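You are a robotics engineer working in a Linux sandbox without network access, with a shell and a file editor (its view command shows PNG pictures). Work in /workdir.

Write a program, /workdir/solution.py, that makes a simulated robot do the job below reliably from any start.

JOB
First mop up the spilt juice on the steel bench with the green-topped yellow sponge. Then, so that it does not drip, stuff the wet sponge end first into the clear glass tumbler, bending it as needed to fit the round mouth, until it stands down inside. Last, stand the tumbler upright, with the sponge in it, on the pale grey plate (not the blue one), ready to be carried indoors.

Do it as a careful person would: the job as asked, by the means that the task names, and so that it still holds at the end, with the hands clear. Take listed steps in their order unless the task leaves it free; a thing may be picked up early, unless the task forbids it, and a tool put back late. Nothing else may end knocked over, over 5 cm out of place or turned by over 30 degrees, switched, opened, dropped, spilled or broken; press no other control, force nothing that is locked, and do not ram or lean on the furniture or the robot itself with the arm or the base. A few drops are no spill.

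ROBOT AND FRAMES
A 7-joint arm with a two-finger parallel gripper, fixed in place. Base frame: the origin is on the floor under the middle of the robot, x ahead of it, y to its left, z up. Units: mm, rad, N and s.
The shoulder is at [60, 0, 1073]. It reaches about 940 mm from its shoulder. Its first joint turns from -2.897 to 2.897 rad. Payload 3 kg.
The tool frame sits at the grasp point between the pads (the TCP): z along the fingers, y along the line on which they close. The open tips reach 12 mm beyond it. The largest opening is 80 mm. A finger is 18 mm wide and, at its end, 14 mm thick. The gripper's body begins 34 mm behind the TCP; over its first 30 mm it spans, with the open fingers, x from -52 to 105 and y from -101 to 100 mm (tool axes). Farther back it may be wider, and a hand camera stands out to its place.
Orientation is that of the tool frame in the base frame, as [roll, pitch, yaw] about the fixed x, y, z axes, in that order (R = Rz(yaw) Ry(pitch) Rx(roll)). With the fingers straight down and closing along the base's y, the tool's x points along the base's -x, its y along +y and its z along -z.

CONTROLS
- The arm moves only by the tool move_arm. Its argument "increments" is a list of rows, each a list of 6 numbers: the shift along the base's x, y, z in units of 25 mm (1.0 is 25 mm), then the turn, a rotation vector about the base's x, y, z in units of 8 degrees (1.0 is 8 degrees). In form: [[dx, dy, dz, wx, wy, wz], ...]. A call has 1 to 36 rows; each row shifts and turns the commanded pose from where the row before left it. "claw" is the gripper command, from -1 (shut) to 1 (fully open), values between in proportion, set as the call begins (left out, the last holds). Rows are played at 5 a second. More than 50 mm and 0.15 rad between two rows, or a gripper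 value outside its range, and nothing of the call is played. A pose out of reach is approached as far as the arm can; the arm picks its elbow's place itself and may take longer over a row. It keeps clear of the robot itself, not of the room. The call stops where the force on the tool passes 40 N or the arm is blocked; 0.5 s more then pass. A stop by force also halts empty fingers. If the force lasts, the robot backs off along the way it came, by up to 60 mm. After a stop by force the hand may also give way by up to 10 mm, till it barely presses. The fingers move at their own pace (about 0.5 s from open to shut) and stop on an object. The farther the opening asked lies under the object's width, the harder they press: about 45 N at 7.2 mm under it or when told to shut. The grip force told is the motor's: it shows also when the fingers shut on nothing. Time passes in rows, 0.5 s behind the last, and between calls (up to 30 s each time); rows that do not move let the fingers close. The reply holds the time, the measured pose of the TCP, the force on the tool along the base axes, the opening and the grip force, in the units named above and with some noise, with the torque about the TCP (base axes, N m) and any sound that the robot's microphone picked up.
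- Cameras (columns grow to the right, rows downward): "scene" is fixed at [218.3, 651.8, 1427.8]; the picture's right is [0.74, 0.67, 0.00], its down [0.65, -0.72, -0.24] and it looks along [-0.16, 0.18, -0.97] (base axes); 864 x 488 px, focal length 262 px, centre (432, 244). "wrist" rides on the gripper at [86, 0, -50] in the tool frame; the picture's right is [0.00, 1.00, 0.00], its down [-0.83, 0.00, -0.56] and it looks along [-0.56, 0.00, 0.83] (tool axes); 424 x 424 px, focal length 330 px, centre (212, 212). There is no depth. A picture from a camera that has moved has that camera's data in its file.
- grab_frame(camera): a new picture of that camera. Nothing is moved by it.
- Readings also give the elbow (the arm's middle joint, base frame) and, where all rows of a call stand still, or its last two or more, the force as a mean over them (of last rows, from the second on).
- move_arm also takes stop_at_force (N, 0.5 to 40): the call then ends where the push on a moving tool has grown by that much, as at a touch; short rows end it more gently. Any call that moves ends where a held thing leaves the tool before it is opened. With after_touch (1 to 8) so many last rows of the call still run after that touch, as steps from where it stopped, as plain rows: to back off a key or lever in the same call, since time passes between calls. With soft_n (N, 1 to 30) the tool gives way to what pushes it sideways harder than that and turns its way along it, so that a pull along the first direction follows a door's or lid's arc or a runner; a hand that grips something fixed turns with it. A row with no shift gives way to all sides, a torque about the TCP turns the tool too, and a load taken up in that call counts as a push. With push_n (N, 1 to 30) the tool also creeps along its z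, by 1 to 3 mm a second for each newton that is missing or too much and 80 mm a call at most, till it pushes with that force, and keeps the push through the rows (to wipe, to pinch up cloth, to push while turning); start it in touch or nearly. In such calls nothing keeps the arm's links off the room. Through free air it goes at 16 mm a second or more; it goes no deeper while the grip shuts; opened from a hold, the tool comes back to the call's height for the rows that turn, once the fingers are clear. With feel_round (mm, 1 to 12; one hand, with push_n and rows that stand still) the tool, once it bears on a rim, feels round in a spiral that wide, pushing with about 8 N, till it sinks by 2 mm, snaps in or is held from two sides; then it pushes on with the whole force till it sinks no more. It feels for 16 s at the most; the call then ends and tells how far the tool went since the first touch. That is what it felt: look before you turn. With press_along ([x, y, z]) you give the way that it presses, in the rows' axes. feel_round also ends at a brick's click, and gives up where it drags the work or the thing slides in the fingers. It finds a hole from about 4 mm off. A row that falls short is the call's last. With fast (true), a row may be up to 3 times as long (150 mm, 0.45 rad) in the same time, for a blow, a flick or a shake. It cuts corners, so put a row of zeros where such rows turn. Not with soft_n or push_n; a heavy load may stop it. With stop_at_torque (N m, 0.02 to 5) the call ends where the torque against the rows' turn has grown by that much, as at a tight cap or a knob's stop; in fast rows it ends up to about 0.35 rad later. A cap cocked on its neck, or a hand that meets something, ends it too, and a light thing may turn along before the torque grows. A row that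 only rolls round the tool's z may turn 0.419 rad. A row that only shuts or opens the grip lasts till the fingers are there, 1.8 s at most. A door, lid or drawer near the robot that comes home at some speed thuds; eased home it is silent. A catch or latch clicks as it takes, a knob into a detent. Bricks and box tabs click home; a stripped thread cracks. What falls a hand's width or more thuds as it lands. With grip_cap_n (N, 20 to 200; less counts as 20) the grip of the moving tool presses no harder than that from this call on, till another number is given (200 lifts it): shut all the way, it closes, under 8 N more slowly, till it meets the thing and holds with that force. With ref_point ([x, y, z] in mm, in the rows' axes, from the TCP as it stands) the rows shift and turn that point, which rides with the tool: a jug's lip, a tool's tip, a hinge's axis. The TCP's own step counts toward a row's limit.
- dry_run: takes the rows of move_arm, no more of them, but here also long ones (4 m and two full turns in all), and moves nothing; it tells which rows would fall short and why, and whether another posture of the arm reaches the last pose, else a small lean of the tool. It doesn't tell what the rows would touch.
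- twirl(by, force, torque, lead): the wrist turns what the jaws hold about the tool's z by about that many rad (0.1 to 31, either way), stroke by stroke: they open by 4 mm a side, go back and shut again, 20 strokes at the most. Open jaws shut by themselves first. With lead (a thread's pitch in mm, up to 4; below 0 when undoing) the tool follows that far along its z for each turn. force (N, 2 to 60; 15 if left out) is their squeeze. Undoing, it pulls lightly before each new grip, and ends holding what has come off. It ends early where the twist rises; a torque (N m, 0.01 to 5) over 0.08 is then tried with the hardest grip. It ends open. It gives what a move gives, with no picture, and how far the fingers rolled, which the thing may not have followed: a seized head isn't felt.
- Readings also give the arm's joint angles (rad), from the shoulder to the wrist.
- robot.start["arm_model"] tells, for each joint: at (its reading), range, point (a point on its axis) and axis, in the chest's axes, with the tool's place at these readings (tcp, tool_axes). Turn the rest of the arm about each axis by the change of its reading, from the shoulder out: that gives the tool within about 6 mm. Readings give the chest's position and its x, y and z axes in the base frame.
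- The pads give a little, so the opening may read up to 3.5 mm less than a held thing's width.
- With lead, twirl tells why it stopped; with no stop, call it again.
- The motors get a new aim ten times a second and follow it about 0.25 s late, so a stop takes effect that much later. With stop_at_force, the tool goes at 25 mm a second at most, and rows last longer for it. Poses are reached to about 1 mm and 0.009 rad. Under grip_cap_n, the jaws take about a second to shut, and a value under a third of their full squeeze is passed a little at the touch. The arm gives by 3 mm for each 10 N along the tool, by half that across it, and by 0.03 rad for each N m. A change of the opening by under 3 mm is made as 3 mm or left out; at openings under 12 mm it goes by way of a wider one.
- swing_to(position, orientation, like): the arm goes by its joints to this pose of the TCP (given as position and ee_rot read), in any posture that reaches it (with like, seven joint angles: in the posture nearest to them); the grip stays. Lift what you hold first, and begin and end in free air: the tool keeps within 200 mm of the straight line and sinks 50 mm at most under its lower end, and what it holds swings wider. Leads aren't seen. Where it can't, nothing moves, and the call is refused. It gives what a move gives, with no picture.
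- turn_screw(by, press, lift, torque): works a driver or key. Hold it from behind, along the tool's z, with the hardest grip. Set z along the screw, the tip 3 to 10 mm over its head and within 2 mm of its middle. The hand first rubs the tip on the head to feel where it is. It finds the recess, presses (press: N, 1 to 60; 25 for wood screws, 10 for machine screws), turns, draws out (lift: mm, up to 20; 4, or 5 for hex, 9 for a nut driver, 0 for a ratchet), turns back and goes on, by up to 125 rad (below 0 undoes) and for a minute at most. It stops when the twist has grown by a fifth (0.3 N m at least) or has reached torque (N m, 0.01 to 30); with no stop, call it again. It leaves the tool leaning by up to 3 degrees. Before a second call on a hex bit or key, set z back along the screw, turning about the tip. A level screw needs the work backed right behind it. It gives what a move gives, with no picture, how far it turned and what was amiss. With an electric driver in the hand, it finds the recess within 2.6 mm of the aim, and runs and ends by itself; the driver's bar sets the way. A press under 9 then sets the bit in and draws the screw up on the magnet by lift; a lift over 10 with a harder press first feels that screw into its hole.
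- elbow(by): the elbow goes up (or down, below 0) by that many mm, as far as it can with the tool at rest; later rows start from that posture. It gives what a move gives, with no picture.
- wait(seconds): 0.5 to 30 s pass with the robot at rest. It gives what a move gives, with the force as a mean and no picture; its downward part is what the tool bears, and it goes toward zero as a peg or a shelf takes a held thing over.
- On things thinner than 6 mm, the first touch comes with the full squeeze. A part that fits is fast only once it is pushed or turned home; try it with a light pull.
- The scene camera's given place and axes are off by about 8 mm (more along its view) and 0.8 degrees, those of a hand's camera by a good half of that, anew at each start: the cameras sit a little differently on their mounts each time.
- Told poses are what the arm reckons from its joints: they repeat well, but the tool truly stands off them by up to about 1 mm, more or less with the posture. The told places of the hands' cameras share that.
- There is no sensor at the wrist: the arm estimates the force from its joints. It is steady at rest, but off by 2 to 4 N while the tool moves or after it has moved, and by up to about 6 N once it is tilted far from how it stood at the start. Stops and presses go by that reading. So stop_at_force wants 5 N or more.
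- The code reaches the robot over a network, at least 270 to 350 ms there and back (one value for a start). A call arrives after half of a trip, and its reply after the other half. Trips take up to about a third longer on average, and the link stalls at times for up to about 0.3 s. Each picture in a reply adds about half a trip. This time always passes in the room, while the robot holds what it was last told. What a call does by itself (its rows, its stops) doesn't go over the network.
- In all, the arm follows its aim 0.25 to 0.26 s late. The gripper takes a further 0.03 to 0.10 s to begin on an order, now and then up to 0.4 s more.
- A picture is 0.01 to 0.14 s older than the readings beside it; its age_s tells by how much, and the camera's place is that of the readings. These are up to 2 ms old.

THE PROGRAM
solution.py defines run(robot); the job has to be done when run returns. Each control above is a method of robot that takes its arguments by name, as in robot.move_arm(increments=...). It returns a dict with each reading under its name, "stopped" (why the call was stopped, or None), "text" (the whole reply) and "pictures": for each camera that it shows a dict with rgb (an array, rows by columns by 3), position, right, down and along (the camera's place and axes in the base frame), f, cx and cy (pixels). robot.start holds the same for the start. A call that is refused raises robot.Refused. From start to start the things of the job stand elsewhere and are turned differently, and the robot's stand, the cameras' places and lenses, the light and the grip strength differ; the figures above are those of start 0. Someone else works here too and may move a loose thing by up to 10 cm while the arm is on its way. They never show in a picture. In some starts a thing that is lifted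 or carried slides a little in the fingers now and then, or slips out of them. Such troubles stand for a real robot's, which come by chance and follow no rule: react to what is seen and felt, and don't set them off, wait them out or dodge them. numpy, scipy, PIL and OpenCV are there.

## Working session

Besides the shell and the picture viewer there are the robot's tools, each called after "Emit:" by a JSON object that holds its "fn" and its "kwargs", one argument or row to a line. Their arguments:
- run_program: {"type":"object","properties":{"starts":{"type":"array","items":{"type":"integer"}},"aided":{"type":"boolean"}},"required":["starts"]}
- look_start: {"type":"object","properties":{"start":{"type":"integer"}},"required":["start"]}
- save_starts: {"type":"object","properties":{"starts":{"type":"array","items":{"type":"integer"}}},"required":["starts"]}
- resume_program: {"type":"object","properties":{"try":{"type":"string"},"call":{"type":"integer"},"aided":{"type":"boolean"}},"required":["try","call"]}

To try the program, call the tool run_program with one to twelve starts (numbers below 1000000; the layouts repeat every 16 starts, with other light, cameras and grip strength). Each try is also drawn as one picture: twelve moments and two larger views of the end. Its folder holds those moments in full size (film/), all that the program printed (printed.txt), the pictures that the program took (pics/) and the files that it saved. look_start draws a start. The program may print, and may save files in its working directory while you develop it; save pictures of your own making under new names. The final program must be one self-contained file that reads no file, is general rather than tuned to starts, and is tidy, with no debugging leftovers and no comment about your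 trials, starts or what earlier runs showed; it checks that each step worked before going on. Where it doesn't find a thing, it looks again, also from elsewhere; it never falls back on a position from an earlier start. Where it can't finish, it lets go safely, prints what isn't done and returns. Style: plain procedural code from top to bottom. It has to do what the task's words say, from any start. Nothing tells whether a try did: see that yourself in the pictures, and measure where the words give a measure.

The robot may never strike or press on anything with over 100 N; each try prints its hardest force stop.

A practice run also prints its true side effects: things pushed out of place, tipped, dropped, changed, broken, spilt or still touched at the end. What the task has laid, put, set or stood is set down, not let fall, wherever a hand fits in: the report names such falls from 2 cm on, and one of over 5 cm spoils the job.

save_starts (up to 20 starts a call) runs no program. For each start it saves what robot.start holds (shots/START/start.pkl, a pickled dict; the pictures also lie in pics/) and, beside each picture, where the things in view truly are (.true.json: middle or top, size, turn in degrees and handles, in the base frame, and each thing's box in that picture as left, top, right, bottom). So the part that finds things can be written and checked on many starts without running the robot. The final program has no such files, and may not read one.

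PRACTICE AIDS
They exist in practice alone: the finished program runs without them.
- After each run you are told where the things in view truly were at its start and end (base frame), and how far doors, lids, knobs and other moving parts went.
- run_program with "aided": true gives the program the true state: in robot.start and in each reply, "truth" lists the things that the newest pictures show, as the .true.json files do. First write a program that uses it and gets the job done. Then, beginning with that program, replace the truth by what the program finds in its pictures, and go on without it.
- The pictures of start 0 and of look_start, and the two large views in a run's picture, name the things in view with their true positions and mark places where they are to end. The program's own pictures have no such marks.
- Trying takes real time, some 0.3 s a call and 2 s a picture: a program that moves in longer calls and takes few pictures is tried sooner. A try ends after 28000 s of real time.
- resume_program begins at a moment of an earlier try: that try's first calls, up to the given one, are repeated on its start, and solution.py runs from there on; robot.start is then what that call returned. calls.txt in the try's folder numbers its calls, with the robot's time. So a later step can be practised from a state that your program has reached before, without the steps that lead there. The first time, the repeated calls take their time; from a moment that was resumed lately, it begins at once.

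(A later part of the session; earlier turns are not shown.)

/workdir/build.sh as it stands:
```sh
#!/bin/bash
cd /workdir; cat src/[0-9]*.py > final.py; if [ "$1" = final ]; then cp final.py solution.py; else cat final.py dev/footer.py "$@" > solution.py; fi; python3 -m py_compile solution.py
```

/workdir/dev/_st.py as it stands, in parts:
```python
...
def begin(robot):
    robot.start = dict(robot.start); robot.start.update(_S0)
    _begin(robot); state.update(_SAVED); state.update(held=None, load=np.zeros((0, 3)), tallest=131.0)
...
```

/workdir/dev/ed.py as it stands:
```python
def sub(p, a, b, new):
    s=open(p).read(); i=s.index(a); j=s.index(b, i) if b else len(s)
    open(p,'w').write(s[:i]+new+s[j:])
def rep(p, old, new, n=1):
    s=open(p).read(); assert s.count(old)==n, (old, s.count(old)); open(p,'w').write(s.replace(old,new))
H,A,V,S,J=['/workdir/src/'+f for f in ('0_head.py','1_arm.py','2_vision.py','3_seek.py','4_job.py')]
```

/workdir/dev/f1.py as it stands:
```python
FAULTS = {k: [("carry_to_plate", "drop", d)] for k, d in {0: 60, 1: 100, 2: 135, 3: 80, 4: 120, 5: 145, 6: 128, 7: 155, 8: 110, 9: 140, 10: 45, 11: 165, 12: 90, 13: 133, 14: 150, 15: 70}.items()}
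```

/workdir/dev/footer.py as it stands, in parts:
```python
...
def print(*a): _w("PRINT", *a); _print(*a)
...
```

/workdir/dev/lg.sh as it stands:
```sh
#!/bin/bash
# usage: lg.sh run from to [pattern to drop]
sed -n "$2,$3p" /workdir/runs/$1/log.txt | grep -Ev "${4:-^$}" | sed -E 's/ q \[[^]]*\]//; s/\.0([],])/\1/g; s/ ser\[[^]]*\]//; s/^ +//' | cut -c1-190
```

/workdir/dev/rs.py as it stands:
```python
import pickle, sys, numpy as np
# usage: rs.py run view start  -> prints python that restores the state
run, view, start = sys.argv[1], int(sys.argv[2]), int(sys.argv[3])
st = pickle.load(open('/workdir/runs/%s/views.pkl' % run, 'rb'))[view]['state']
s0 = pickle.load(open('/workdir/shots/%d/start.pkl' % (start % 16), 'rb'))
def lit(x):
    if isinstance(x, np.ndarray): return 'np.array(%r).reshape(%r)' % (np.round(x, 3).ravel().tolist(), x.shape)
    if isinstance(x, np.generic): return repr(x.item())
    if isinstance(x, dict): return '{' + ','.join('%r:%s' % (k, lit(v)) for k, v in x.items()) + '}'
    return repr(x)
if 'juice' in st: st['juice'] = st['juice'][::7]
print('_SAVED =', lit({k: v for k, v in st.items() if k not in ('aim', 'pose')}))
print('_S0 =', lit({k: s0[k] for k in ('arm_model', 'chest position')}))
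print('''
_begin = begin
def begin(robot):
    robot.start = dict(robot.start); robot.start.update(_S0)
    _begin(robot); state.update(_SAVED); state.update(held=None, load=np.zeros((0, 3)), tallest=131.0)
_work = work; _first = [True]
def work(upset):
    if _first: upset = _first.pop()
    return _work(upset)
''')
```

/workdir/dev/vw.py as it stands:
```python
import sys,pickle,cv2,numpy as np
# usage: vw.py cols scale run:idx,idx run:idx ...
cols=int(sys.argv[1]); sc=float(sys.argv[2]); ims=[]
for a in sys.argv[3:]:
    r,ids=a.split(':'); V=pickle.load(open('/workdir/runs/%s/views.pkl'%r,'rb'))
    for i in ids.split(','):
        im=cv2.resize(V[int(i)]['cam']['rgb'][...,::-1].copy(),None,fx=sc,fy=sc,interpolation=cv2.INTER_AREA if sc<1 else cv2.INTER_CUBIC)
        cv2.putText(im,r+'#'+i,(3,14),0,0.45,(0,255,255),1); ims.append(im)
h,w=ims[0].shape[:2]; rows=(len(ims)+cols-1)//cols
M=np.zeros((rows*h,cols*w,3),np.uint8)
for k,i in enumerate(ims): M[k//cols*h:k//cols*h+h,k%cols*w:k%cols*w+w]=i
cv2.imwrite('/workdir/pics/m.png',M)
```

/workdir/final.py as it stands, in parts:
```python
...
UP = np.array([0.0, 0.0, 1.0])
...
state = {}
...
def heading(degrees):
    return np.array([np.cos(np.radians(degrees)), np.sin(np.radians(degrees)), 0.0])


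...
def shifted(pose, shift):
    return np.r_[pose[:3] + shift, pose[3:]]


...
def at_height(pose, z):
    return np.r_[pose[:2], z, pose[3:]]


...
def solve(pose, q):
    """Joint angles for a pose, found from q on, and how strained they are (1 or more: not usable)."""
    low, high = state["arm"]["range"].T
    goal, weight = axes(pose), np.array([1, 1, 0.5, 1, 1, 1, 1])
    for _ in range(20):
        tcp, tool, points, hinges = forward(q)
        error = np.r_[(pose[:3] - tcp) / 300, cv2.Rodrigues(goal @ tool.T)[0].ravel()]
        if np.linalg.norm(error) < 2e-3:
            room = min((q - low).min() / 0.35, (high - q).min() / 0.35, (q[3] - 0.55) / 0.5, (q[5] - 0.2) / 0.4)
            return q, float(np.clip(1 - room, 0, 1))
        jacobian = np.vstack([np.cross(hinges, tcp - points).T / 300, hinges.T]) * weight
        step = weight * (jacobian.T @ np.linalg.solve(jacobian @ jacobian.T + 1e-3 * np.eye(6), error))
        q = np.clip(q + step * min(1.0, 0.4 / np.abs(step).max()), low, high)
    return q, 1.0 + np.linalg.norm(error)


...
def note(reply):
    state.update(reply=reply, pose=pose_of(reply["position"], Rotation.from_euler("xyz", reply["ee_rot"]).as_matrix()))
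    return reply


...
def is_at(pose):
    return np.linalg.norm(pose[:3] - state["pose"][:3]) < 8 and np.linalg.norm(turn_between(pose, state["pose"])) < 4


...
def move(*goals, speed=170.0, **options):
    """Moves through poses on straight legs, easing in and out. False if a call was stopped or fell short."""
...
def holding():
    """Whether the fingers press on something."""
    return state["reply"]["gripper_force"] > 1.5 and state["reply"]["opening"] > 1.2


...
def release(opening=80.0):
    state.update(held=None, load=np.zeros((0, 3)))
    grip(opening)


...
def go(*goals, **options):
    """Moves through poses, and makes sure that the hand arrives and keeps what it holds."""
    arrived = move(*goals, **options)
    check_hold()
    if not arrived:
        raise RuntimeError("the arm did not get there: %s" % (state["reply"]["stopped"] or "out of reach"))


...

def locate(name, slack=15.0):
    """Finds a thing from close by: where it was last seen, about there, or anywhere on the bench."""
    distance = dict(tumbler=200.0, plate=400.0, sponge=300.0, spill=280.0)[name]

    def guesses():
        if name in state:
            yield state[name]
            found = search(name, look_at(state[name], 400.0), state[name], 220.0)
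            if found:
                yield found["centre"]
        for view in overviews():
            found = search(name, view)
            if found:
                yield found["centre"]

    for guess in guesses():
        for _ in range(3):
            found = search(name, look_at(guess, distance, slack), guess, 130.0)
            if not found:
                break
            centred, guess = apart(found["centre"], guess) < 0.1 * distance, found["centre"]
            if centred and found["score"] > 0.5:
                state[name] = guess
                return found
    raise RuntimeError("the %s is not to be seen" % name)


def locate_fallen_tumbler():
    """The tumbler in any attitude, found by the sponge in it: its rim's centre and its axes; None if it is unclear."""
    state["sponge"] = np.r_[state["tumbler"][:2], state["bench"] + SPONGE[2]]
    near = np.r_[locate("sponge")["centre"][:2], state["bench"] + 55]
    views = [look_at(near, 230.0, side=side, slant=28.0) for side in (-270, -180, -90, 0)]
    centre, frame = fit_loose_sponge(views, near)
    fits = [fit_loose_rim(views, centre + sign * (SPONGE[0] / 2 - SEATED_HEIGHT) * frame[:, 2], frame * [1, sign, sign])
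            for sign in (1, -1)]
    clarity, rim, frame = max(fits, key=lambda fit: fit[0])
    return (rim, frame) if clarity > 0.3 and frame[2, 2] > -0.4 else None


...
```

```bash
cd /workdir && cat > dev/rec.sh <<'E'
#!/bin/bash
# recovery summary
for r in "$@"; do echo "== $r"; awk '/> take_tumbler/{f=1} f' runs/$r/log.txt | grep -E "FAULT|PRINT|fit_loose|> stand_up|> carry|lower_to|ring_cl|find_sponge|stopped|tilt[0-9]" | grep -v "as much as was asked" | sed -E 's/ q \[[^]]*\]//; s/\.0([],])/\1/g; s/^ +//; s/ ser\[[^]]*\]//; s/, \[\[.*//; s/c[0-9]+ look #[0-9]+ spo\[[^]]*\] //; s/ size:\[([^]]*)\]/ \1/' | awk '$0!=p{print} {p=$0}' | head -${N:-22} | cut -c1-130; done
E
chmod +x dev/rec.sh; N=16 dev/rec.sh 019_start64 019_start65 019_start68 019_start70; N=30 dev/rec.sh 019_start67 019_start69
```

```text
== 019_start64
= ring_clarity view#24 0.90
= lower_to  1.09
> carry_to_plate t=177.9 
FAULT drop tumbler
PRINT Setback: the tumbler slipped out of the fingers
= find_sponge view#26 {centre:[16.3, 741.9, 891.2], az:1.17, 92.5, 30, 62.5, score:0.49}
= find_sponge view#27 {centre:[18.5, 724.8, 891.2], az:0.23, 92.5, 30, 62.5, score:0.46}
= find_sponge view#28 {centre:[18.2, 727.9, 906.2], az:179.59, 62.5, 30, 92.5, score:0.48}
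= find_sponge view#29 {centre:[16.6, 733.2, 906.2], az:1.18, 62.5, 30, 92.5, score:0.65}
= find_sponge view#30 {centre:[18.3, 727.5, 906.2], az:179.96, 62.5, 30, 92.5, score:0.51}
= fit_loose_sponge  ([19.3, 727.9, 924.7]
= fit_loose_rim  (0.80, [18.1, 726.6, 958.4]
= fit_loose_rim  (0.27, [16.9, 727.3, 889.2]
= ring_clarity view#36 0.96
= lower_to  1.09
> carry_to_plate t=258.9 
== 019_start65
= ring_clarity view#24 0.93
= lower_to  1.54
> carry_to_plate t=173.3 
FAULT drop tumbler
PRINT Setback: the tumbler slipped out of the fingers
tum[199, 696, 920] tilt18
= find_sponge view#26 {centre:[186.2, 720.5, 906.2], az:174.77, 62.5, 30, 92.5, score:0.18}
tum[199, 696, 920] tilt18
= find_sponge view#27 {centre:[189.9, 704.6, 891.2], az:162.14, 92.5, 30, 62.5, score:0.52}
tum[199, 696, 920] tilt18
= fit_loose_sponge  ([197.2, 702.3, 931.7]
= fit_loose_rim  (0.83, [188.9, 704.7, 963.7]
= fit_loose_rim  (0.28, [205.5, 692.2, 895.9]
tum[199, 696, 920] tilt18
= ring_clarity view#32 0.97
= lower_to  0.84
== 019_start68
= ring_clarity view#24 0.83
= lower_to  1.86
> carry_to_plate t=178.5 
FAULT drop tumbler
PRINT Setback: the tumbler slipped out of the fingers
tum[102, 630, 929] tilt8
= find_sponge view#26 {centre:[96.2, 657.2, 891.3], az:3.20, 92.5, 30, 62.5, score:0.57}
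tum[102, 630, 929] tilt8
= find_sponge view#27 {centre:[99.4, 631, 891.3], az:1.17, 92.5, 30, 62.5, score:0.55}
tum[102, 630, 929] tilt8
= fit_loose_sponge  ([100.6, 637.8, 941.5]
= fit_loose_rim  (0.64, [98.7, 634.8, 974.7]
= fit_loose_rim  (0.28, [101.5, 628.5, 905.4]
tum[102, 630, 929] tilt8
= ring_clarity view#32 0.87
= lower_to  1.09
== 019_start70
= ring_clarity view#24 0.90
= lower_to  1.38
> carry_to_plate t=174.6 
FAULT drop tumbler
PRINT Setback: the tumbler slipped out of the fingers
tum[26, 626, 931] tilt8
= find_sponge view#26 {centre:[24.6, 653.3, 891.2], az:5.91, 92.5, 30, 62.5, score:0.63}
tum[26, 626, 931] tilt8
= find_sponge view#27 {centre:[24.8, 628.7, 891.2], az:6.55, 92.5, 30, 62.5, score:0.56}
tum[26, 626, 931] tilt8
= fit_loose_sponge  ([25.8, 633.8, 942.7]
= fit_loose_rim  (0.79, [24.8, 632.4, 975.8]
= fit_loose_rim  (0.24, [20.4, 628.1, 910.5]
tum[26, 626, 931] tilt8
= ring_clarity view#32 0.93
= lower_to  1.36
== 019_start67
= ring_clarity view#27 0.89
= lower_to  1.52
> carry_to_plate t=231.2 
FAULT drop tumbler
PRINT Setback: the tumbler slipped out of the fingers
tum[83, 796, 919] tilt15
= find_sponge view#29 {centre:[90.8, 822.1, 891.3], az:139.02, 92.5, 30, 62.5, score:0.48}
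tum[83, 796, 919] tilt15
= find_sponge view#30 {centre:[81.8, 807.1, 891.3], az:134.03, 92.5, 30, 62.5, score:0.48}
tum[83, 796, 919] tilt15
= find_sponge view#31 {centre:[84.2, 810.1, 891.3], az:135.60, 92.5, 30, 62.5, score:0.47}
tum[83, 796, 919] tilt15
= find_sponge view#32 {centre:[86.5, 815.4, 906.3], az:139.72, 62.5, 30, 92.5, score:0.47}
tum[83, 796, 919] tilt15
= find_sponge view#33 {centre:[83.3, 808.7, 891.3], az:134.87, 92.5, 30, 62.5, score:0.47}
tum[83, 796, 919] tilt15
= find_sponge view#34 {centre:[83.3, 810, 891.3], az:135.11, 92.5, 30, 62.5, score:0.47}
tum[83, 796, 919] tilt15
= find_sponge view#35 {centre:[83.8, 809.6, 891.3], az:135.17, 92.5, 30, 62.5, score:0.47}
tum[83, 796, 919] tilt15
= find_sponge view#36 {centre:[99.6, 853.1, 891.3], az:119.11, 92.5, 30, 62.5, score:0.13}
tum[83, 796, 919] tilt15
= find_sponge view#37 {centre:[78.5, 798.1, 891.3], az:134.40, 92.5, 30, 62.5, score:0.53}
tum[83, 796, 919] tilt15
= find_sponge view#38 {centre:[85.4, 812, 891.3], az:136.25, 92.5, 30, 62.5, score:0.51}
tum[83, 796, 919] tilt15
= fit_loose_sponge  ([87.7, 804.8, 931.1]
= fit_loose_rim  (0.65, [81.8, 808.1, 964]
= fit_loose_rim  (0.22, [94, 798.4, 902.6]
tum[83, 796, 919] tilt15
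== 019_start69
= ring_clarity view#25 0.88
= lower_to  0.45
> carry_to_plate t=180.9 
FAULT drop tumbler
PRINT Setback: the tumbler slipped out of the fingers
tum[248, 628, 898] tilt87
= find_sponge view#27 {centre:[244, 611.8, 906.2], az:132.80, 62.5, 30, 92.5, score:0.69}
tum[248, 628, 898] tilt87
= find_sponge view#28 {centre:[258.2, 615.4, 874.9], az:130.03, 92.5, 62.5, 30, score:0.67}
tum[248, 628, 898] tilt87
= fit_loose_sponge  ([258.1, 616.5, 894.5]
= fit_loose_rim  (0.43, [276.7, 594.4, 900.3]
= fit_loose_rim  (0.22, [240.3, 642.8, 892.4]
> stand_up t=232.1 
= lower_to  0.43
= lower_to  2.04
= ring_clarity view#34 0.93
= lower_to  1.05
> carry_to_plate t=286.8 
tum[82, 800, 963] tilt1
= ring_clarity view#35 0.81
= lower_to  2.65
PRINT Done: the juice is mopped up and the tumbler stands on the grey plate with the sponge in it.
```

```bash
cd /workdir && N=14 dev/rec.sh 019_start66 019_start71 | grep -v "^tum" ; grep -m1 -A8 "slipped" runs/019_start66/log.txt | grep -o "tum.*"; grep -E "fit_loose|stand_up" runs/019_start66/log.txt | cut -c1-80; n=$(grep -n "did not get there" runs/019_start67/log.txt | cut -d: -f1); dev/lg.sh 019_start67 $((n-9)) $((n+12))
```

```text
== 019_start66
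= ring_clarity view#24 0.88
= lower_to  0.91
> carry_to_plate t=178.9 
FAULT drop tumbler
PRINT Setback: the tumbler slipped out of the fingers
= find_sponge view#26 {centre:[271.6, 552, 906.1], az:145.12, 62.5, 30, 92.5, score:0.24}
= find_sponge view#27 {centre:[285.9, 551.7, 891.1], az:156.11, 92.5, 30, 62.5, score:0.44}
= find_sponge view#28 {centre:[286.2, 552.1, 891.1], az:155.83, 92.5, 30, 62.5, score:0.41}
= find_sponge view#29 {centre:[287.4, 548.3, 891.1], az:154.28, 92.5, 30, 62.5, score:0.55}
== 019_start71
= ring_clarity view#24 0.90
= lower_to  0.45
> carry_to_plate t=163.3 
FAULT drop tumbler
PRINT Setback: the tumbler slipped out of the fingers
= find_sponge view#26 {centre:[85.8, 484.5, 875.1], az:96.98, 92.5, 62.5, 30, score:0.46}
= find_sponge view#27 {centre:[84.6, 492.1, 875.1], az:97.15, 92.5, 62.5, 30, score:0.43}
= find_sponge view#28 {centre:[84.8, 491.4, 875.1], az:97.99, 92.5, 62.5, 30, score:0.42}
= find_sponge view#29 {centre:[84.8, 486, 875.1], az:97.85, 92.5, 62.5, 30, score:0.67}
tumbler slipped out of the fingers
tum[275.0, 566.0, 898.0] tilt87 ser[80.0, 700.0, 872.0]
tumbler t=195.6 
 = fit_loose_sponge  ([288.0, 557.8, 894.4], [[-0.2, -0.4, 0.9], [-0.3, -0.8, -0
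 = fit_loose_rim  (0.41, [314.8, 542.5, 900.6], [[-0.2, -0.4, 0.9], [-0.3, -0.8,
 = fit_loose_rim  (0.19, [262.9, 574.6, 890.5], [[-0.2, 0.3, -0.9], [-0.3, 0.9, 
 > stand_up t=493.3 
= lower_to  -0.58
c35 move_arm n=4 t=85.9 [169.5, 506.4, 881] az135 tl40 F [0.2, 1.1, 3.4] op 45.1 gf 5.3   
c36 look #13 spo[147, 529, 876] tum[428, 614, 906]
= sponge_in_hand view#13 {tip:[56.4, 1.4, 53.9], along:[0.8, 0, 0.6], reach:77.89, skew:-0.92, droop:0.00, width:64.33}
> mop t=85.9 
c37 move_arm n=36 t=94.7 [159.3, 471.2, 878.7] az135 tl37 F [1.5, 2.9, 5.3] op 45.1 gf 5.2   
c38 move_arm n=36 t=102.8 [156.1, 530.4, 878.4] az135 tl37 F [-1.9, 0.2, 4.6] op 45.1 gf 5.4   
c39 move_arm n=12 t=106.2 [196.9, 510.2, 878.6] az135 tl37 F [-1.5, 2.4, 3.4] op 45.1 gf 5.0   
c40 move_arm n=5 t=108.2 [197.8, 509.7, 908.3] az135 tl37 F [0.2, 1.4, 0.2] op 45.1 gf 5.3 stopped in row 5: the held thing left the tool; the commanded pose is now the measured one  
PRINT Setback: the arm did not get there: stopped in row 5: the held thing left the tool; the commanded pose is now the measured one
> let_go t=108.2 
c41 move_arm n=10 t=111.0 [198.2, 510.2, 994.6] az135 tl37 F [-0.4, 1.4, 0] op 45.1 gf 4.9   
> lay_sponge_on_spill t=111.0 
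> lower_onto_spill t=111.0 
c42 move_arm n=8 t=113.7 [167.4, 506, 913.2] az135 tl40 F [-0.8, 1.6, 1.8] op 45.1 gf 5.8   
c43 move_arm n=11 t=116.8 [167.2, 505.4, 881.3] az135 tl40 F [-0.2, 1.4, 2.9] op 45.1 gf 5.6   
= lower_to  0.26
c44 move_arm n=4 t=118.7 [167, 505.3, 880.4] az135 tl40 F [-0.4, 1.3, 2.6] op 80.1 gf 0.1   
c45 move_arm n=6 t=120.9 [167.3, 505.4, 984.8] az135 tl40 F [0, 0.2, 0.4] op 80.1 gf 0.0   
= plan_wipe  135.00
> locate t=120.9 (sponge)
c46 move_arm n=12 t=124.3 [192.6, 548.6, 1076.8] az-159 tl27 F [-1.1, 1, -0.5] op 80.1 gf 0.0   
```

```bash
cd /workdir && n=$(grep -n -m1 "> recover_tumbler" runs/019_start71/log.txt | cut -d: -f1); dev/lg.sh 019_start71 $n $((n+26)) | sed -E 's/ F \[[^]]*\]//' | cut -c1-140;  n=$(grep -n -m1 "sponge is not to" runs/019_start66/log.txt | cut -d: -f1); dev/lg.sh 019_start66 $((n-9)) $n | sed -E 's/ F \[[^]]*\]//' | cut -c1-140; python3 dev/vw.py 4 0.7 019_start71:31,32,33,34 019_start69:29,30,31,32
```

```text
> recover_tumbler t=179.5 
> locate t=179.5 (sponge)
c78 move_arm n=8 t=182.5 [25.8, 563.1, 1106.4] az-2 tl27 op 0.0 gf 24.8   
c79 look #26 spo[86, 491, 898] tum[84, 507, 898] tilt87
= find_sponge view#26 {centre:[85.8, 484.5, 875.1], az:96.98, size:[92.5, 62.5, 30], score:0.46}
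c80 move_arm n=7 t=185.3 [40.2, 513.9, 1091.7] az-33 tl27 op 0.0 gf 24.5   
c81 look #27 spo[86, 491, 898] tum[84, 507, 898] tilt87
= find_sponge view#27 {centre:[84.6, 492.1, 875.1], az:97.15, size:[92.5, 62.5, 30], score:0.43}
c82 move_arm n=7 t=188.0 [60.2, 539.9, 1091.4] az-63 tl26 op 0.0 gf 24.9   
c83 look #28 spo[86, 491, 898] tum[84, 507, 898] tilt87
= find_sponge view#28 {centre:[84.8, 491.4, 875.1], az:97.99, size:[92.5, 62.5, 30], score:0.42}
c84 move_arm n=7 t=190.7 [32.9, 590.1, 1207] az-32 tl27 op 0.0 gf 25.4   
c85 look #29 spo[86, 491, 898] tum[84, 507, 898] tilt87
= find_sponge view#29 {centre:[84.8, 486, 875.1], az:97.85, size:[92.5, 62.5, 30], score:0.67}
c86 move_arm n=7 t=193.4 [39.4, 514.9, 1091.5] az-33 tl27 op 0.0 gf 25.0   
c87 look #30 spo[86, 491, 898] tum[84, 507, 898] tilt87
= find_sponge view#30 {centre:[84.8, 492.1, 875.1], az:97.12, size:[92.5, 62.5, 30], score:0.43}
c88 move_arm n=7 t=196.2 [60.5, 539.9, 1091.2] az-63 tl27 op 0.0 gf 24.9   
c89 look #31 spo[86, 491, 898] tum[84, 507, 898] tilt87
= find_sponge view#31 {centre:[84.6, 491.2, 875.1], az:97.93, size:[92.5, 62.5, 30], score:0.42}
c90 move_arm n=3 t=198.1 [59.9, 540, 1091.9] az-63 tl27 op 0.0 gf 25.1   
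c91 look #32 spo[86, 491, 898] tum[84, 507, 898] tilt87
= find_sponge view#32 {centre:[84.6, 491.3, 875.1], az:98.03, size:[92.5, 62.5, 30], score:0.44}
c92 move_arm n=6 t=200.8 [14.4, 517.7, 1215.8] az-85 tl10 op 0.0 gf 24.9   
c93 look #33 spo[86, 491, 898] tum[84, 507, 898] tilt87
= find_sponge view#33 {centre:[87.1, 494.1, 875.1], az:97.40, size:[92.5, 62.5, 30], score:0.64}
c94 move_arm n=7 t=203.4 [89.4, 547.6, 1091.2] az-93 tl27 op 0.0 gf 25.4   
c115 move_arm n=11 t=252.3 [-145.7, 563.2, 1214.4] az-10 tl15 op 0.0 gf 29.8   
c116 look #44 spo[288, 558, 898] tum[275, 566, 898] tilt87
= find_sponge view#44 None
c117 move_arm n=24 t=258.6 [566.8, 356.3, 1214.8] az-145 tl-0 op 0.0 gf 30.2   
c118 look #45 spo[288, 558, 898] tum[275, 566, 898] tilt87
= find_sponge view#45 None
c119 move_arm n=14 t=262.9 [170.6, 414.8, 1214.8] az-105 tl20 op 0.0 gf 30.5   
c120 look #46 spo[288, 558, 898] tum[275, 566, 898] tilt87
= find_sponge view#46 None
PRINT Setback: the sponge is not to be seen
```

View /workdir/pics/m.png

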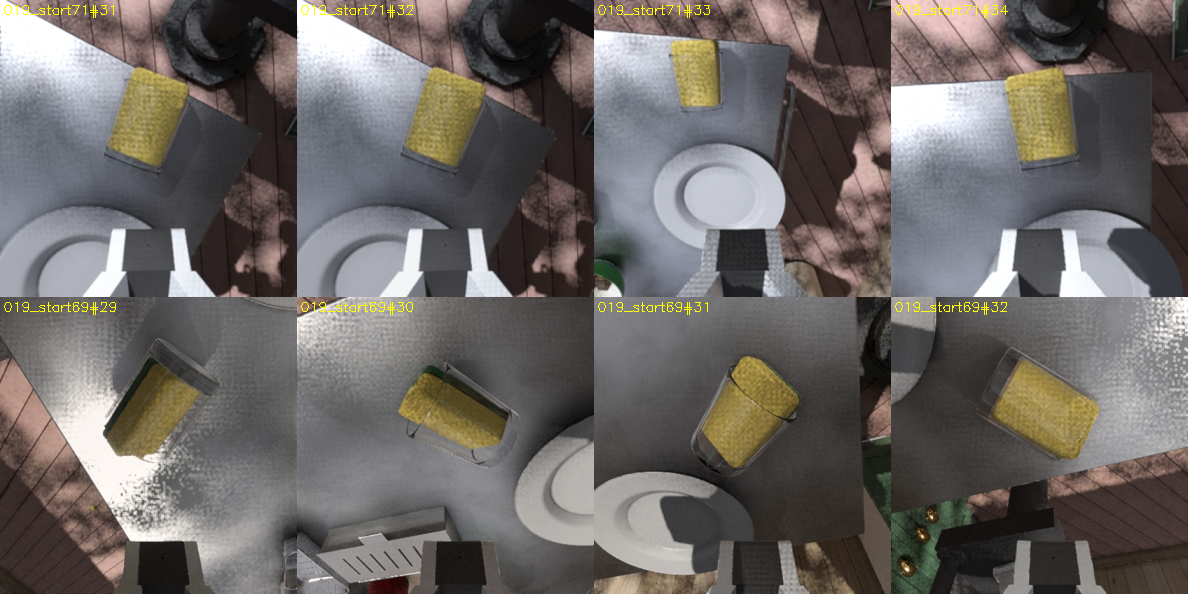

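```bash
cd /workdir && python3 - <<'E'
import sys; sys.path.insert(0,'dev')
from ed import *
rep(S,'def locate(name, slack=15.0):','def locate(name, slack=15.0, least=0.5):')
rep(S,'if centred and found["score"] > 0.5:','if centred and found["score"] > least:')
rep(S,'locate("sponge")["centre"][:2]','locate("sponge", least=0.1)["centre"][:2]')
rep(S,'clarity > 0.3 and','clarity > 0.25 and')
rep(A,'''    if not arrived:
        raise''','''    if not arrived and not is_at(goals[-1]):
        raise''')
rep(J,'for _ in range(20):','for _ in range(16):')
open('dev/f1.py','w').write('''FAULTS = {k: [("carry_to_plate", "drop", d)] for k, d in {0: 148, 1: 138, 2: 160, 3: 142, 4: 150, 5: 125, 6: 140, 7: 155, 8: 110, 9: 140, 10: 150, 11: 165, 12: 90, 13: 133, 14: 150, 15: 136}.items()}\n''')
E
./build.sh dev/fault.py dev/f1.py
```

```text
(no output)
```

Emit:
{"fn": "run_program", "kwargs": {
  "starts": [71,72,73,74,75,76,77,78,79,80],
  "aided": true
}}

```text
start 71: the program ran to its end; ended at 299 s after 120 calls; force stops 0; side effects: none; picture: runs/020_start71/film.png
truly, at the start (base frame, mm): sponge middle [404.0, 573.0, 876.0]; glass top [282.0, 518.0, 872.0], turned -130.0 degrees; tumbler middle [282.0, 518.0, 906.0], turned -130.0 degrees; serving plate middle [45.0, 747.0, 872.0], turned -93.0 degrees
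truly, at the end (base frame, mm): sponge middle [42.0, 748.0, 925.0]; tumbler middle [42.0, 748.0, 912.0], turned 27.0 degrees; serving plate middle [46.0, 747.0, 872.0], turned -94.0 degrees
truly, parts that move: smoker box lid turns from 0 (shut) to 110 (open) degrees: -0 at the start, -0 to -0 on the way, -0 at the end; left bench drawer slides from 0 (shut) to 380 (open) mm: 0 at the start, 0 to 0 on the way, 0 at the end
Setback: the tumbler slipped out of the fingers
Done: the juice is mopped up and the tumbler stands on the grey plate with the sponge in it.

start 72: the program ran to its end; ended at 301 s after 108 calls; force stops 0; side effects: none; picture: runs/020_start72/film.png
truly, at the start (base frame, mm): sponge middle [685.0, 610.0, 876.0]; glass top [355.0, 621.0, 872.0], turned 174.0 degrees; tumbler middle [355.0, 621.0, 906.0], turned 174.0 degrees; serving plate middle [76.0, 821.0, 872.0], turned 169.0 degrees
truly, at the end (base frame, mm): sponge middle [73.0, 828.0, 926.0]; glass top [73.0, 827.0, 878.0], turned 150.0 degrees; tumbler middle [73.0, 827.0, 912.0], turned 150.0 degrees; serving plate middle [76.0, 821.0, 872.0], turned 169.0 degrees
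truly, parts that move: smoker box lid turns from 0 (shut) to 110 (open) degrees: -0 at the start, -0 to -0 on the way, -0 at the end; left bench drawer slides from 0 (shut) to 380 (open) mm: 0 at the start, 0 to 0 on the way, 0 at the end; right bench drawer slides from 0 (shut) to 380 (open) mm: 0 at the start, 0 to 0 on the way, 0 at the end
Setback: the tumbler slipped out of the fingers
Done: the juice is mopped up and the tumbler stands on the grey plate with the sponge in it.

start 73: the program ran to its end; ended at 315 s after 122 calls; force stops 0; side effects: none; picture: runs/020_start73/film.png
truly, at the start (base frame, mm): sponge middle [392.0, 533.0, 876.0]; glass top [343.0, 665.0, 872.0], turned -148.0 degrees; tumbler middle [343.0, 665.0, 906.0], turned -148.0 degrees; serving plate middle [102.0, 757.0, 872.0], turned -91.0 degrees
truly, at the end (base frame, mm): sponge middle [102.0, 762.0, 926.0]; tumbler middle [102.0, 761.0, 912.0], turned 178.0 degrees; serving plate middle [102.0, 757.0, 872.0], turned -91.0 degrees
truly, parts that move: smoker box lid turns from 0 (shut) to 110 (open) degrees: -0 at the start, -0 to -0 on the way, -0 at the end; left bench drawer slides from 0 (shut) to 380 (open) mm: 0 at the start, 0 to 0 on the way, 0 at the end
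Setback: the tumbler slipped out of the fingers
Done: the juice is mopped up and the tumbler stands on the grey plate with the sponge in it.

start 74: the program ran to its end; ended at 318 s after 119 calls; force stops 0; side effects: none; picture: runs/020_start74/film.png
truly, at the start (base frame, mm): sponge middle [568.0, 588.0, 876.0]; glass top [370.0, 604.0, 872.0], turned 165.0 degrees; tumbler middle [370.0, 604.0, 906.0], turned 165.0 degrees; serving plate middle [78.0, 775.0, 872.0], turned -91.0 degrees
truly, at the end (base frame, mm): sponge middle [78.0, 782.0, 926.0]; tumbler middle [78.0, 781.0, 912.0], turned 127.0 degrees; serving plate middle [79.0, 775.0, 872.0], turned -92.0 degrees
truly, parts that move: smoker box lid turns from 0 (shut) to 110 (open) degrees: -0 at the start, -0 to -0 on the way, -0 at the end; left bench drawer slides from 0 (shut) to 380 (open) mm: 0 at the start, 0 to 0 on the way, 0 at the end
Setback: the tumbler slipped out of the fingers
Done: the juice is mopped up and the tumbler stands on the grey plate with the sponge in it.

start 75: the program ran to its end; ended at 336 s after 134 calls; force stops 0; side effects: none; picture: runs/020_start75/film.png
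truly, at the start (base frame, mm): sponge middle [619.0, 624.0, 876.0]; glass top [462.0, 532.0, 872.0], turned 146.0 degrees; tumbler middle [462.0, 532.0, 906.0], turned 146.0 degrees; serving plate middle [63.0, 835.0, 872.0], turned -169.0 degrees
truly, at the end (base frame, mm): sponge middle [59.0, 835.0, 926.0]; tumbler middle [59.0, 834.0, 912.0], turned 107.0 degrees; serving plate middle [63.0, 835.0, 872.0], turned -169.0 degrees
truly, parts that move: smoker box lid turns from 0 (shut) to 110 (open) degrees: -0 at the start, -0 to -0 on the way, -0 at the end; left bench drawer slides from 0 (shut) to 380 (open) mm: 0 at the start, 0 to 0 on the way, 0 at the end
Setback: the tumbler slipped out of the fingers
Setback: the tumbler slipped out of the fingers
Setback: the tumbler is not seen where it was
Done: the juice is mopped up and the tumbler stands on the grey plate with the sponge in it.

start 76: the program ran to its end; ended at 1100 s after 459 calls; force stops 0; side effects: glass tipped; glass was dropped, not set down; tumbler was let fall 6 cm into its place; picture: runs/020_start76/film.png
truly, at the start (base frame, mm): sponge middle [405.0, 483.0, 876.0]; glass top [348.0, 664.0, 872.0], turned 173.0 degrees; tumbler middle [348.0, 664.0, 906.0], turned 173.0 degrees; serving plate middle [51.0, 851.0, 872.0], turned -178.0 degrees
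truly, at the end (base frame, mm): glass top [55.0, 814.0, 902.0], turned -153.0 degrees; tumbler middle [45.0, 846.0, 904.0], turned -153.0 degrees; serving plate middle [51.0, 851.0, 872.0], turned -178.0 degrees
truly, parts that move: smoker box lid turns from 0 (shut) to 110 (open) degrees: -0 at the start, -0 to -0 on the way, -0 at the end; left bench drawer slides from 0 (shut) to 380 (open) mm: 0 at the start, 0 to 0 on the way, 0 at the end
Setback: the tumbler slipped out of the fingers
Setback: the tumbler is not to be seen
Setback: the tumbler is not to be seen
Setback: the tumbler is not to be seen
Setback: the tumbler is not to be seen
Setback: the tumbler is not to be seen
Setback: the tumbler is not to be seen
Setback: the tumbler is not to be seen
Setback: the tumbler is not to be seen
Setback: the tumbler is not to be seen
Setback: the tumbler is not to be seen
Setback: the tumbler is not to be seen
Setback: the tumbler is not to be seen
Setback: the tumbler is not to be seen
Not done: standing the tumbler on the grey plate.

start 77: the program ran to its end; ended at 680 s after 283 calls; force stops 0; side effects: none; picture: runs/020_start77/film.png
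truly, at the start (base frame, mm): sponge middle [451.0, 536.0, 876.0]; glass top [283.0, 487.0, 872.0], turned 103.0 degrees; tumbler middle [283.0, 487.0, 906.0], turned 103.0 degrees; serving plate middle [30.0, 750.0, 872.0], turned 0.0 degrees
truly, at the end (base frame, mm): sponge middle [32.0, 752.0, 926.0]; glass top [32.0, 752.0, 878.0], turned -100.0 degrees; tumbler middle [32.0, 752.0, 912.0], turned -100.0 degrees; serving plate middle [31.0, 750.0, 872.0], turned 0.0 degrees
truly, parts that move: smoker box lid turns from 0 (shut) to 110 (open) degrees: -0 at the start, -0 to -0 on the way, -0 at the end; left bench drawer slides from 0 (shut) to 380 (open) mm: 0 at the start, 0 to 0 on the way, 0 at the end
Setback: the tumbler slipped out of the fingers
Setback: the tumbler is not to be seen
Setback: the tumbler is not to be seen
Setback: the tumbler is not to be seen
Setback: the tumbler is not to be seen
Setback: the tumbler slipped out of the fingers
Setback: the tumbler is not to be seen
Done: the juice is mopped up and the tumbler stands on the grey plate with the sponge in it.

start 78: the program ran to its end; ended at 1035 s after 447 calls; force stops 0; side effects: glass tipped; picture: runs/020_start78/film.png
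truly, at the start (base frame, mm): sponge middle [399.0, 517.0, 876.0]; tumbler middle [360.0, 663.0, 906.0], turned 28.0 degrees; serving plate middle [39.0, 851.0, 872.0], turned -7.0 degrees
truly, at the end (base frame, mm): sponge middle [95.0, 603.0, 898.0]; glass top [85.0, 651.0, 896.0], turned -173.0 degrees; tumbler middle [92.0, 618.0, 898.0], turned -173.0 degrees; serving plate middle [39.0, 851.0, 872.0], turned -7.0 degrees
truly, parts that move: smoker box lid turns from 0 (shut) to 110 (open) degrees: -0 at the start, -0 to -0 on the way, -0 at the end
Setback: the tumbler slipped out of the fingers
Setback: the tumbler is not to be seen
Setback: the tumbler is not to be seen
Setback: the tumbler is not to be seen
Setback: the tumbler is not to be seen
Setback: the tumbler is not to be seen
Setback: the tumbler is not to be seen
Setback: the tumbler is not to be seen
Setback: the tumbler is not to be seen
Setback: the tumbler is not to be seen
Setback: the tumbler is not to be seen
Setback: the tumbler is not to be seen
Setback: the tumbler is not to be seen
Setback: the tumbler is not to be seen
Not done: standing the tumbler on the grey plate.

start 79: the program ran to its end; ended at 307 s after 121 calls; force stops 0; side effects: none; picture: runs/020_start79/film.png
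truly, at the start (base frame, mm): sponge middle [577.0, 598.0, 876.0]; glass top [327.0, 608.0, 872.0], turned 69.0 degrees; tumbler middle [327.0, 608.0, 906.0], turned 69.0 degrees; serving plate middle [59.0, 815.0, 872.0], turned 106.0 degrees
truly, at the end (base frame, mm): sponge middle [58.0, 819.0, 926.0]; tumbler middle [58.0, 819.0, 912.0], turned -152.0 degrees; serving plate middle [59.0, 815.0, 872.0], turned 106.0 degrees
truly, parts that move: smoker box lid turns from 0 (shut) to 110 (open) degrees: -0 at the start, -0 to -0 on the way, -0 at the end; left bench drawer slides from 0 (shut) to 380 (open) mm: 0 at the start, 0 to 0 on the way, 0 at the end
Setback: the tumbler slipped out of the fingers
Done: the juice is mopped up and the tumbler stands on the grey plate with the sponge in it.

start 80: the program ran to its end; ended at 312 s after 121 calls; force stops 0; side effects: none; picture: runs/020_start80/film.png
truly, at the start (base frame, mm): sponge middle [598.0, 578.0, 876.0]; glass top [285.0, 437.0, 872.0], turned -97.0 degrees; tumbler middle [285.0, 437.0, 906.0], turned -97.0 degrees; serving plate middle [8.0, 771.0, 872.0], turned 78.0 degrees
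truly, at the end (base frame, mm): sponge middle [7.0, 769.0, 926.0]; tumbler middle [7.0, 769.0, 912.0], turned -125.0 degrees; serving plate middle [9.0, 771.0, 872.0], turned 78.0 degrees
truly, parts that move: smoker box lid turns from 0 (shut) to 110 (open) degrees: -0 at the start, -0 to -0 on the way, -0 at the end; left bench drawer slides from 0 (shut) to 380 (open) mm: 0 at the start, 0 to 0 on the way, 0 at the end
Setback: the tumbler slipped out of the fingers
Setback: the tumbler slipped out of the fingers
Done: the juice is mopped up and the tumbler stands on the grey plate with the sponge in it.
```

```bash
cd /workdir && for r in 75 76 77 78 80; do echo "== $r"; awk '/> take_tumbler/{f=1} f' runs/020_start$r/log.txt | grep -E "FAULT|PRINT|fit_loose|> stand_up|> carry|lower_to|ring_cl|stopped|tilt[0-9]" | grep -v "as much as was asked" | sed -E 's/ q \[[^]]*\]//; s/\.0([],])/\1/g; s/^ +//; s/ ser\[[^]]*\]//; s/, \[\[.*//; s/c[0-9]+ look #[0-9]+ //; s/ F \[[^]]*\]//; s/the commanded.*//' | awk '!(/^spo/ && s[$0]++)' | head -$([ $r = 77 ] && echo 40 || echo 19) | cut -c1-130; done; grep -n -m1 "recover_tumbler" runs/020_start7[678]/log.txt; grep -B3 -m1 "fit_loose_sponge" runs/020_start7[678]/log.txt | grep -o "start.*look #[0-9]*"
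```

```text
== 75
= ring_clarity view#24 0.87
= lower_to  0.96
> carry_to_plate t=178.6 
FAULT drop tumbler
PRINT Setback: the tumbler slipped out of the fingers
spo[112, 658, 928] tum[111, 664, 916] tilt24
= fit_loose_sponge  ([111.6, 658.4, 927.5]
= fit_loose_rim  (0.74, [114.5, 646.4, 957.9]
= fit_loose_rim  (0.36, [109.1, 673, 891.1]
= ring_clarity view#31 0.87
= lower_to  -0.06
> carry_to_plate t=234.5 
c95 move_arm n=16 t=242.0 [36.7, 801.9, 995.4] az-45 tl-12 op 0.0 gf 22.1 stopped in row 15: the held thing left the tool; 
PRINT Setback: the tumbler slipped out of the fingers
spo[54, 779, 932] tum[53, 776, 919] tilt15
= ring_clarity view#35 0.26
PRINT Setback: the tumbler is not seen where it was
= fit_loose_sponge  ([55.1, 782.3, 930.1]
= fit_loose_rim  (0.66, [54.9, 786.6, 963.7]
== 76
= ring_clarity view#24 0.86
= lower_to  3.25
> carry_to_plate t=179.4 
FAULT drop tumbler
PRINT Setback: the tumbler slipped out of the fingers
spo[42, 859, 904] tum[45, 846, 904] tilt87
= fit_loose_sponge  ([40.9, 861.6, 904.6]
= fit_loose_rim  (0.23, [41.7, 845.3, 928.9]
= fit_loose_rim  (0.27, [31.9, 871.9, 875.4]
PRINT Setback: the tumbler is not to be seen
PRINT Setback: the tumbler is not to be seen
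= fit_loose_sponge  ([39.8, 862, 906.5]
= fit_loose_rim  (0.25, [41.2, 847.6, 931.9]
= fit_loose_rim  (0.27, [32, 872.5, 876]
PRINT Setback: the tumbler is not to be seen
PRINT Setback: the tumbler is not to be seen
= fit_loose_sponge  ([39.9, 861.6, 906.5]
= fit_loose_rim  (0.25, [41.1, 847.6, 931.7]
= fit_loose_rim  (0.26, [32.2, 871.6, 876.2]
== 77
= ring_clarity view#24 0.89
= lower_to  1.29
> carry_to_plate t=168.8 
FAULT drop tumbler
PRINT Setback: the tumbler slipped out of the fingers
= fit_loose_sponge  ([57.7, 621.4, 944.9]
= fit_loose_rim  (0.77, [56.6, 618.5, 977.2]
= fit_loose_rim  (0.31, [59.5, 620.4, 912.2]
PRINT Setback: the tumbler is not to be seen
PRINT Setback: the tumbler is not to be seen
= fit_loose_sponge  ([57.1, 621.3, 945]
= fit_loose_rim  (0.75, [56.6, 618.7, 977.1]
= fit_loose_rim  (0.30, [59.1, 620.8, 911.5]
PRINT Setback: the tumbler is not to be seen
= ring_clarity view#74 0.80
= lower_to  2.09
spo[98, 502, 898] tum[94, 515, 898] tilt87
PRINT Setback: the tumbler is not to be seen
= fit_loose_sponge  ([98.4, 501, 897.7]
= fit_loose_rim  (0.43, [108.7, 476.2, 901]
= fit_loose_rim  (0.26, [88, 528.6, 894.5]
> stand_up t=493.9 
= lower_to  -0.07
c219 move_arm n=14 t=512.1 [98.9, 519.4, 946.9] az-73 tl-4 op 0.0 gf 32.4 stopped in row 7: the held thing left the tool; 
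PRINT Setback: the tumbler slipped out of the fingers
spo[98, 494, 897] tum[94, 508, 897] tilt87
PRINT Setback: the tumbler is not to be seen
= fit_loose_sponge  ([98, 493.7, 896.5]
= fit_loose_rim  (0.25, [90, 524.8, 891.7]
= fit_loose_rim  (0.47, [107, 467.9, 899.5]
> stand_up t=593.1 
= lower_to  0.52
= lower_to  7.16
= ring_clarity view#112 0.88
= lower_to  0.59
> carry_to_plate t=653.9 
spo[31, 752, 951] tum[31, 751, 937] tilt2
= ring_clarity view#113 0.90
= lower_to  28.19
PRINT Done: the juice is mopped up and the tumbler stands on the grey plate with the sponge in it.
== 78
= ring_clarity view#24 0.90
= lower_to  4.05
> carry_to_plate t=172.5 
FAULT drop tumbler
PRINT Setback: the tumbler slipped out of the fingers
spo[95, 603, 898] tum[92, 618, 898] tilt87
= fit_loose_sponge  ([92.6, 601.1, 897.1]
= fit_loose_rim  (0.20, [81.3, 615.1, 922.3]
= fit_loose_rim  (0.27, [103.2, 588.5, 872.7]
PRINT Setback: the tumbler is not to be seen
PRINT Setback: the tumbler is not to be seen
= fit_loose_sponge  ([92.5, 601.8, 895.6]
= fit_loose_rim  (0.21, [81.5, 614.5, 921]
= fit_loose_rim  (0.24, [102.7, 590.1, 871.7]
PRINT Setback: the tumbler is not to be seen
PRINT Setback: the tumbler is not to be seen
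= fit_loose_sponge  ([92.3, 601.3, 896.7]
= fit_loose_rim  (0.20, [81.8, 614.8, 921.3]
= fit_loose_rim  (0.26, [102.9, 589.7, 872.4]
== 80
= ring_clarity view#24 0.94
= lower_to  1.75
> carry_to_plate t=173.8 
FAULT drop tumbler
PRINT Setback: the tumbler slipped out of the fingers
spo[72, 525, 898] tum[68, 540, 898] tilt87
= fit_loose_sponge  ([71.5, 525.4, 896.9]
= fit_loose_rim  (0.19, [60.4, 553.1, 894.4]
= fit_loose_rim  (0.50, [80.5, 498.4, 899.5]
> stand_up t=222.3 
= lower_to  0.88
c95 move_arm n=27 t=247.0 [82.9, 487.3, 978] az18 tl55 op 0.0 gf 30.9 stopped in row 20: the held thing left the tool; 
PRINT Setback: the tumbler slipped out of the fingers
= ring_clarity view#35 0.94
= lower_to  1.05
> carry_to_plate t=272.6 
spo[6, 770, 971] tum[6, 769, 959] tilt1
= ring_clarity view#36 0.88
= lower_to  8.15
runs/020_start76/log.txt:148:> recover_tumbler t=202.2 
runs/020_start77/log.txt:148:> recover_tumbler t=190.3 
runs/020_start78/log.txt:148:> recover_tumbler t=193.0 
start76/log.txt- c89 look #31
start76/log.txt- c91 look #32
start77/log.txt- c87 look #30
start77/log.txt- c89 look #31
start78/log.txt- c87 look #30
start78/log.txt- c89 look #31
```

```bash
cd /workdir && python3 dev/rs.py 014_start54 36 54 > dev/_st.py && cat >> dev/_st.py <<'E'
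def _run(robot):
    begin(robot); state["held"] = "tumbler"; state["mount"] = np.zeros(6)
    p = state["pose"]
    def tz():
        r = robot.grab_frame(camera="wrist"); t = [t for t in r["truth"] if t["name"] == "tumbler"][0]; return t
    for k in range(18):
        speed = (110.0, 25.0)[k % 2]; cap = (200, 200, 20, 20)[k % 4] if k >= 8 else 200
        note(robot.move_arm(increments=[[0.0] * 6] * 4, claw=-1.0, grip_cap_n=cap))
        a = tz(); z0 = state["pose"][2]; op = state["reply"]["opening"]
        move(shifted(p, 30 * UP), speed=speed); move(shifted(p, [-20, 0, 30]), shifted(p, 30 * UP), speed=60.0)
        b = tz()
        print("k", k, "speed", speed, "cap", cap, "depth %.0f" % (a["centre"][2] + 45 - z0), "op", op, "->", state["reply"]["opening"], "gf", state["reply"]["gripper_force"], "slide %.0f" % (state["pose"][2] - z0 - b["centre"][2] + a["centre"][2]), "tilt", b.get("tilt"))
        if holding(): move(shifted(p, -1.5 * UP), speed=20.0, stop_at_force=8.0)
        release(18.0); c = tz()["centre"]
        p = np.r_[np.array(c[:2]) + 37.6 * heading(p[3] - 90 * HANDED)[:2], p[2:]]
        move(at_height(p, state["pose"][2]), speed=20.0); move(p, speed=20.0, stop_at_force=16.0)
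HANDED = -1
E
./build.sh dev/_st.py; grep -E "c(6[6-9]|7[01]) |take_tumbler" runs/013_start22/log.txt | cut -c1-110
```

```text
 c66 look #23 spo[367.0, 534.0, 920.0] tum[367.0, 534.0, 906.0] ser[-6.0, 745.0, 872.0]
> take_tumbler t=156.6 
 c67 move_arm n=22 t=162.6 [386.0, 501.7, 1003.7] az-147 tl-0 F [-2.3, -0.8, -0.8] op 16.2 gf 0.0 q [1.0, 0.2,
 c68 look #24 spo[367.0, 534.0, 920.0] tum[367.0, 534.0, 906.0] ser[-6.0, 745.0, 872.0]
 c69 move_arm n=18 t=167.6 [387.1, 501.2, 941.6] az-147 tl-0 F [0.2, -2.3, 0.7] op 15.8 gf 0.0 q [1.0, 0.3, 0.
 c70 move_arm n=3 t=169.1 [385.7, 502.6, 942.0] az-147 tl-0 F [-0.1, -3.1, 0.7] op 15.8 gf 0.0 q [1.0, 0.3, 0.
 c71 move_arm n=6 t=171.3 [385.7, 502.7, 941.9] az-147 tl-0 F [-2.7, -0.6, 0.0] op 5.0 gf 31.1 q [0.9, 0.3, 0.
= take_tumbler  (-1, 0)
> take_tumbler t=190.2 
= take_tumbler  (1, 0)
> take_tumbler t=218.7 
= take_tumbler  (1, 0)
> take_tumbler t=244.1 
= take_tumbler  (1, 0)
```

Emit:
{"fn": "resume_program", "kwargs": {
  "try": "013_start22",
  "call": 71,
  "aided": true
}}

```text
start 22: the program ran to its end; ended at 458 s after 178 calls; force stops 0; side effects: glass is still touched; sponge is still touched; picture: runs/021_start22/film.png
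truly, at the start (base frame, mm): sponge middle [492.0, 497.0, 876.0]; glass top [367.0, 534.0, 872.0], turned 69.0 degrees; tumbler middle [367.0, 534.0, 906.0], turned 69.0 degrees; serving plate middle [-6.0, 745.0, 872.0], turned 0.0 degrees
truly, at the end (base frame, mm): sponge middle [300.0, 623.0, 918.0]; tumbler middle [300.0, 623.0, 906.0], turned 60.0 degrees; serving plate middle [-6.0, 745.0, 872.0], turned 0.0 degrees; smoker box lid middle [380.0, 736.0, 908.0], turned to -0.0 degrees (shut 0.0, open 110.0); smoker box middle [380.0, 740.0, 883.0], turned 0.0 degrees; pastry brush middle [400.0, 822.0, 866.0], turned 0.0 degrees; hickory chunk middle [280.0, 925.0, 878.0], turned 0.0 degrees; sauce dish middle [470.0, 900.0, 883.0], turned 0.0 degrees; hickory chunk middle [295.0, 941.0, 898.0], turned 90.0 degrees; wood chunk bowl middle [280.0, 940.0, 894.0], turned 0.0 degrees; hickory chunk middle [265.0, 940.0, 898.0], turned 90.0 degrees; hickory chunk middle [281.0, 956.0, 878.0], turned 0.0 degrees
truly, parts that move: smoker box lid turns from 0 (shut) to 110 (open) degrees: -0 at the start, -0 to -0 on the way, -0 at the end
k 0 speed 110.0 cap 200 depth 9 op 5.0 -> 5.0 gf 31.0 slide -0 tilt 0
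k 1 speed 25.0 cap 200 depth 9 op 5.0 -> 0.0 gf 24.5 slide 29 tilt 0
k 2 speed 110.0 cap 200 depth 8 op 4.7 -> 4.7 gf 31.0 slide 0 tilt 0
k 3 speed 25.0 cap 200 depth 8 op 4.7 -> 4.3 gf 31.0 slide 0 tilt 0
k 4 speed 110.0 cap 200 depth 9 op 4.7 -> 4.7 gf 30.7 slide 0 tilt 1
k 5 speed 25.0 cap 200 depth 9 op 4.7 -> 4.7 gf 30.7 slide 0 tilt 0
k 6 speed 110.0 cap 200 depth 9 op 4.3 -> 4.3 gf 30.9 slide -0 tilt 1
k 7 speed 25.0 cap 200 depth 9 op 4.7 -> 4.7 gf 31.1 slide 1 tilt 0
k 8 speed 110.0 cap 200 depth 9 op 4.3 -> 4.3 gf 30.7 slide -0 tilt 0
k 9 speed 25.0 cap 200 depth 10 op 4.3 -> 4.3 gf 30.6 slide 0 tilt 1
k 10 speed 110.0 cap 20 depth 9 op 4.3 -> 4.3 gf 19.1 slide 0 tilt 1
k 11 speed 25.0 cap 20 depth 9 op 4.3 -> 4.3 gf 19.0 slide -0 tilt 0
k 12 speed 110.0 cap 200 depth 9 op 4.3 -> 4.3 gf 31.1 slide 0 tilt 0
k 13 speed 25.0 cap 200 depth 9 op 4.0 -> 4.0 gf 31.1 slide 0 tilt 1
k 14 speed 110.0 cap 20 depth 10 op 4.0 -> 4.0 gf 18.9 slide 0 tilt 0
k 15 speed 25.0 cap 20 depth 8 op 4.0 -> 0.0 gf 24.5 slide 29 tilt 0
k 16 speed 110.0 cap 200 depth 9 op 3.2 -> 3.2 gf 31.1 slide 3 tilt 0
k 17 speed 25.0 cap 200 depth 8 op 3.6 -> 3.6 gf 30.9 slide 0 tilt 0
```

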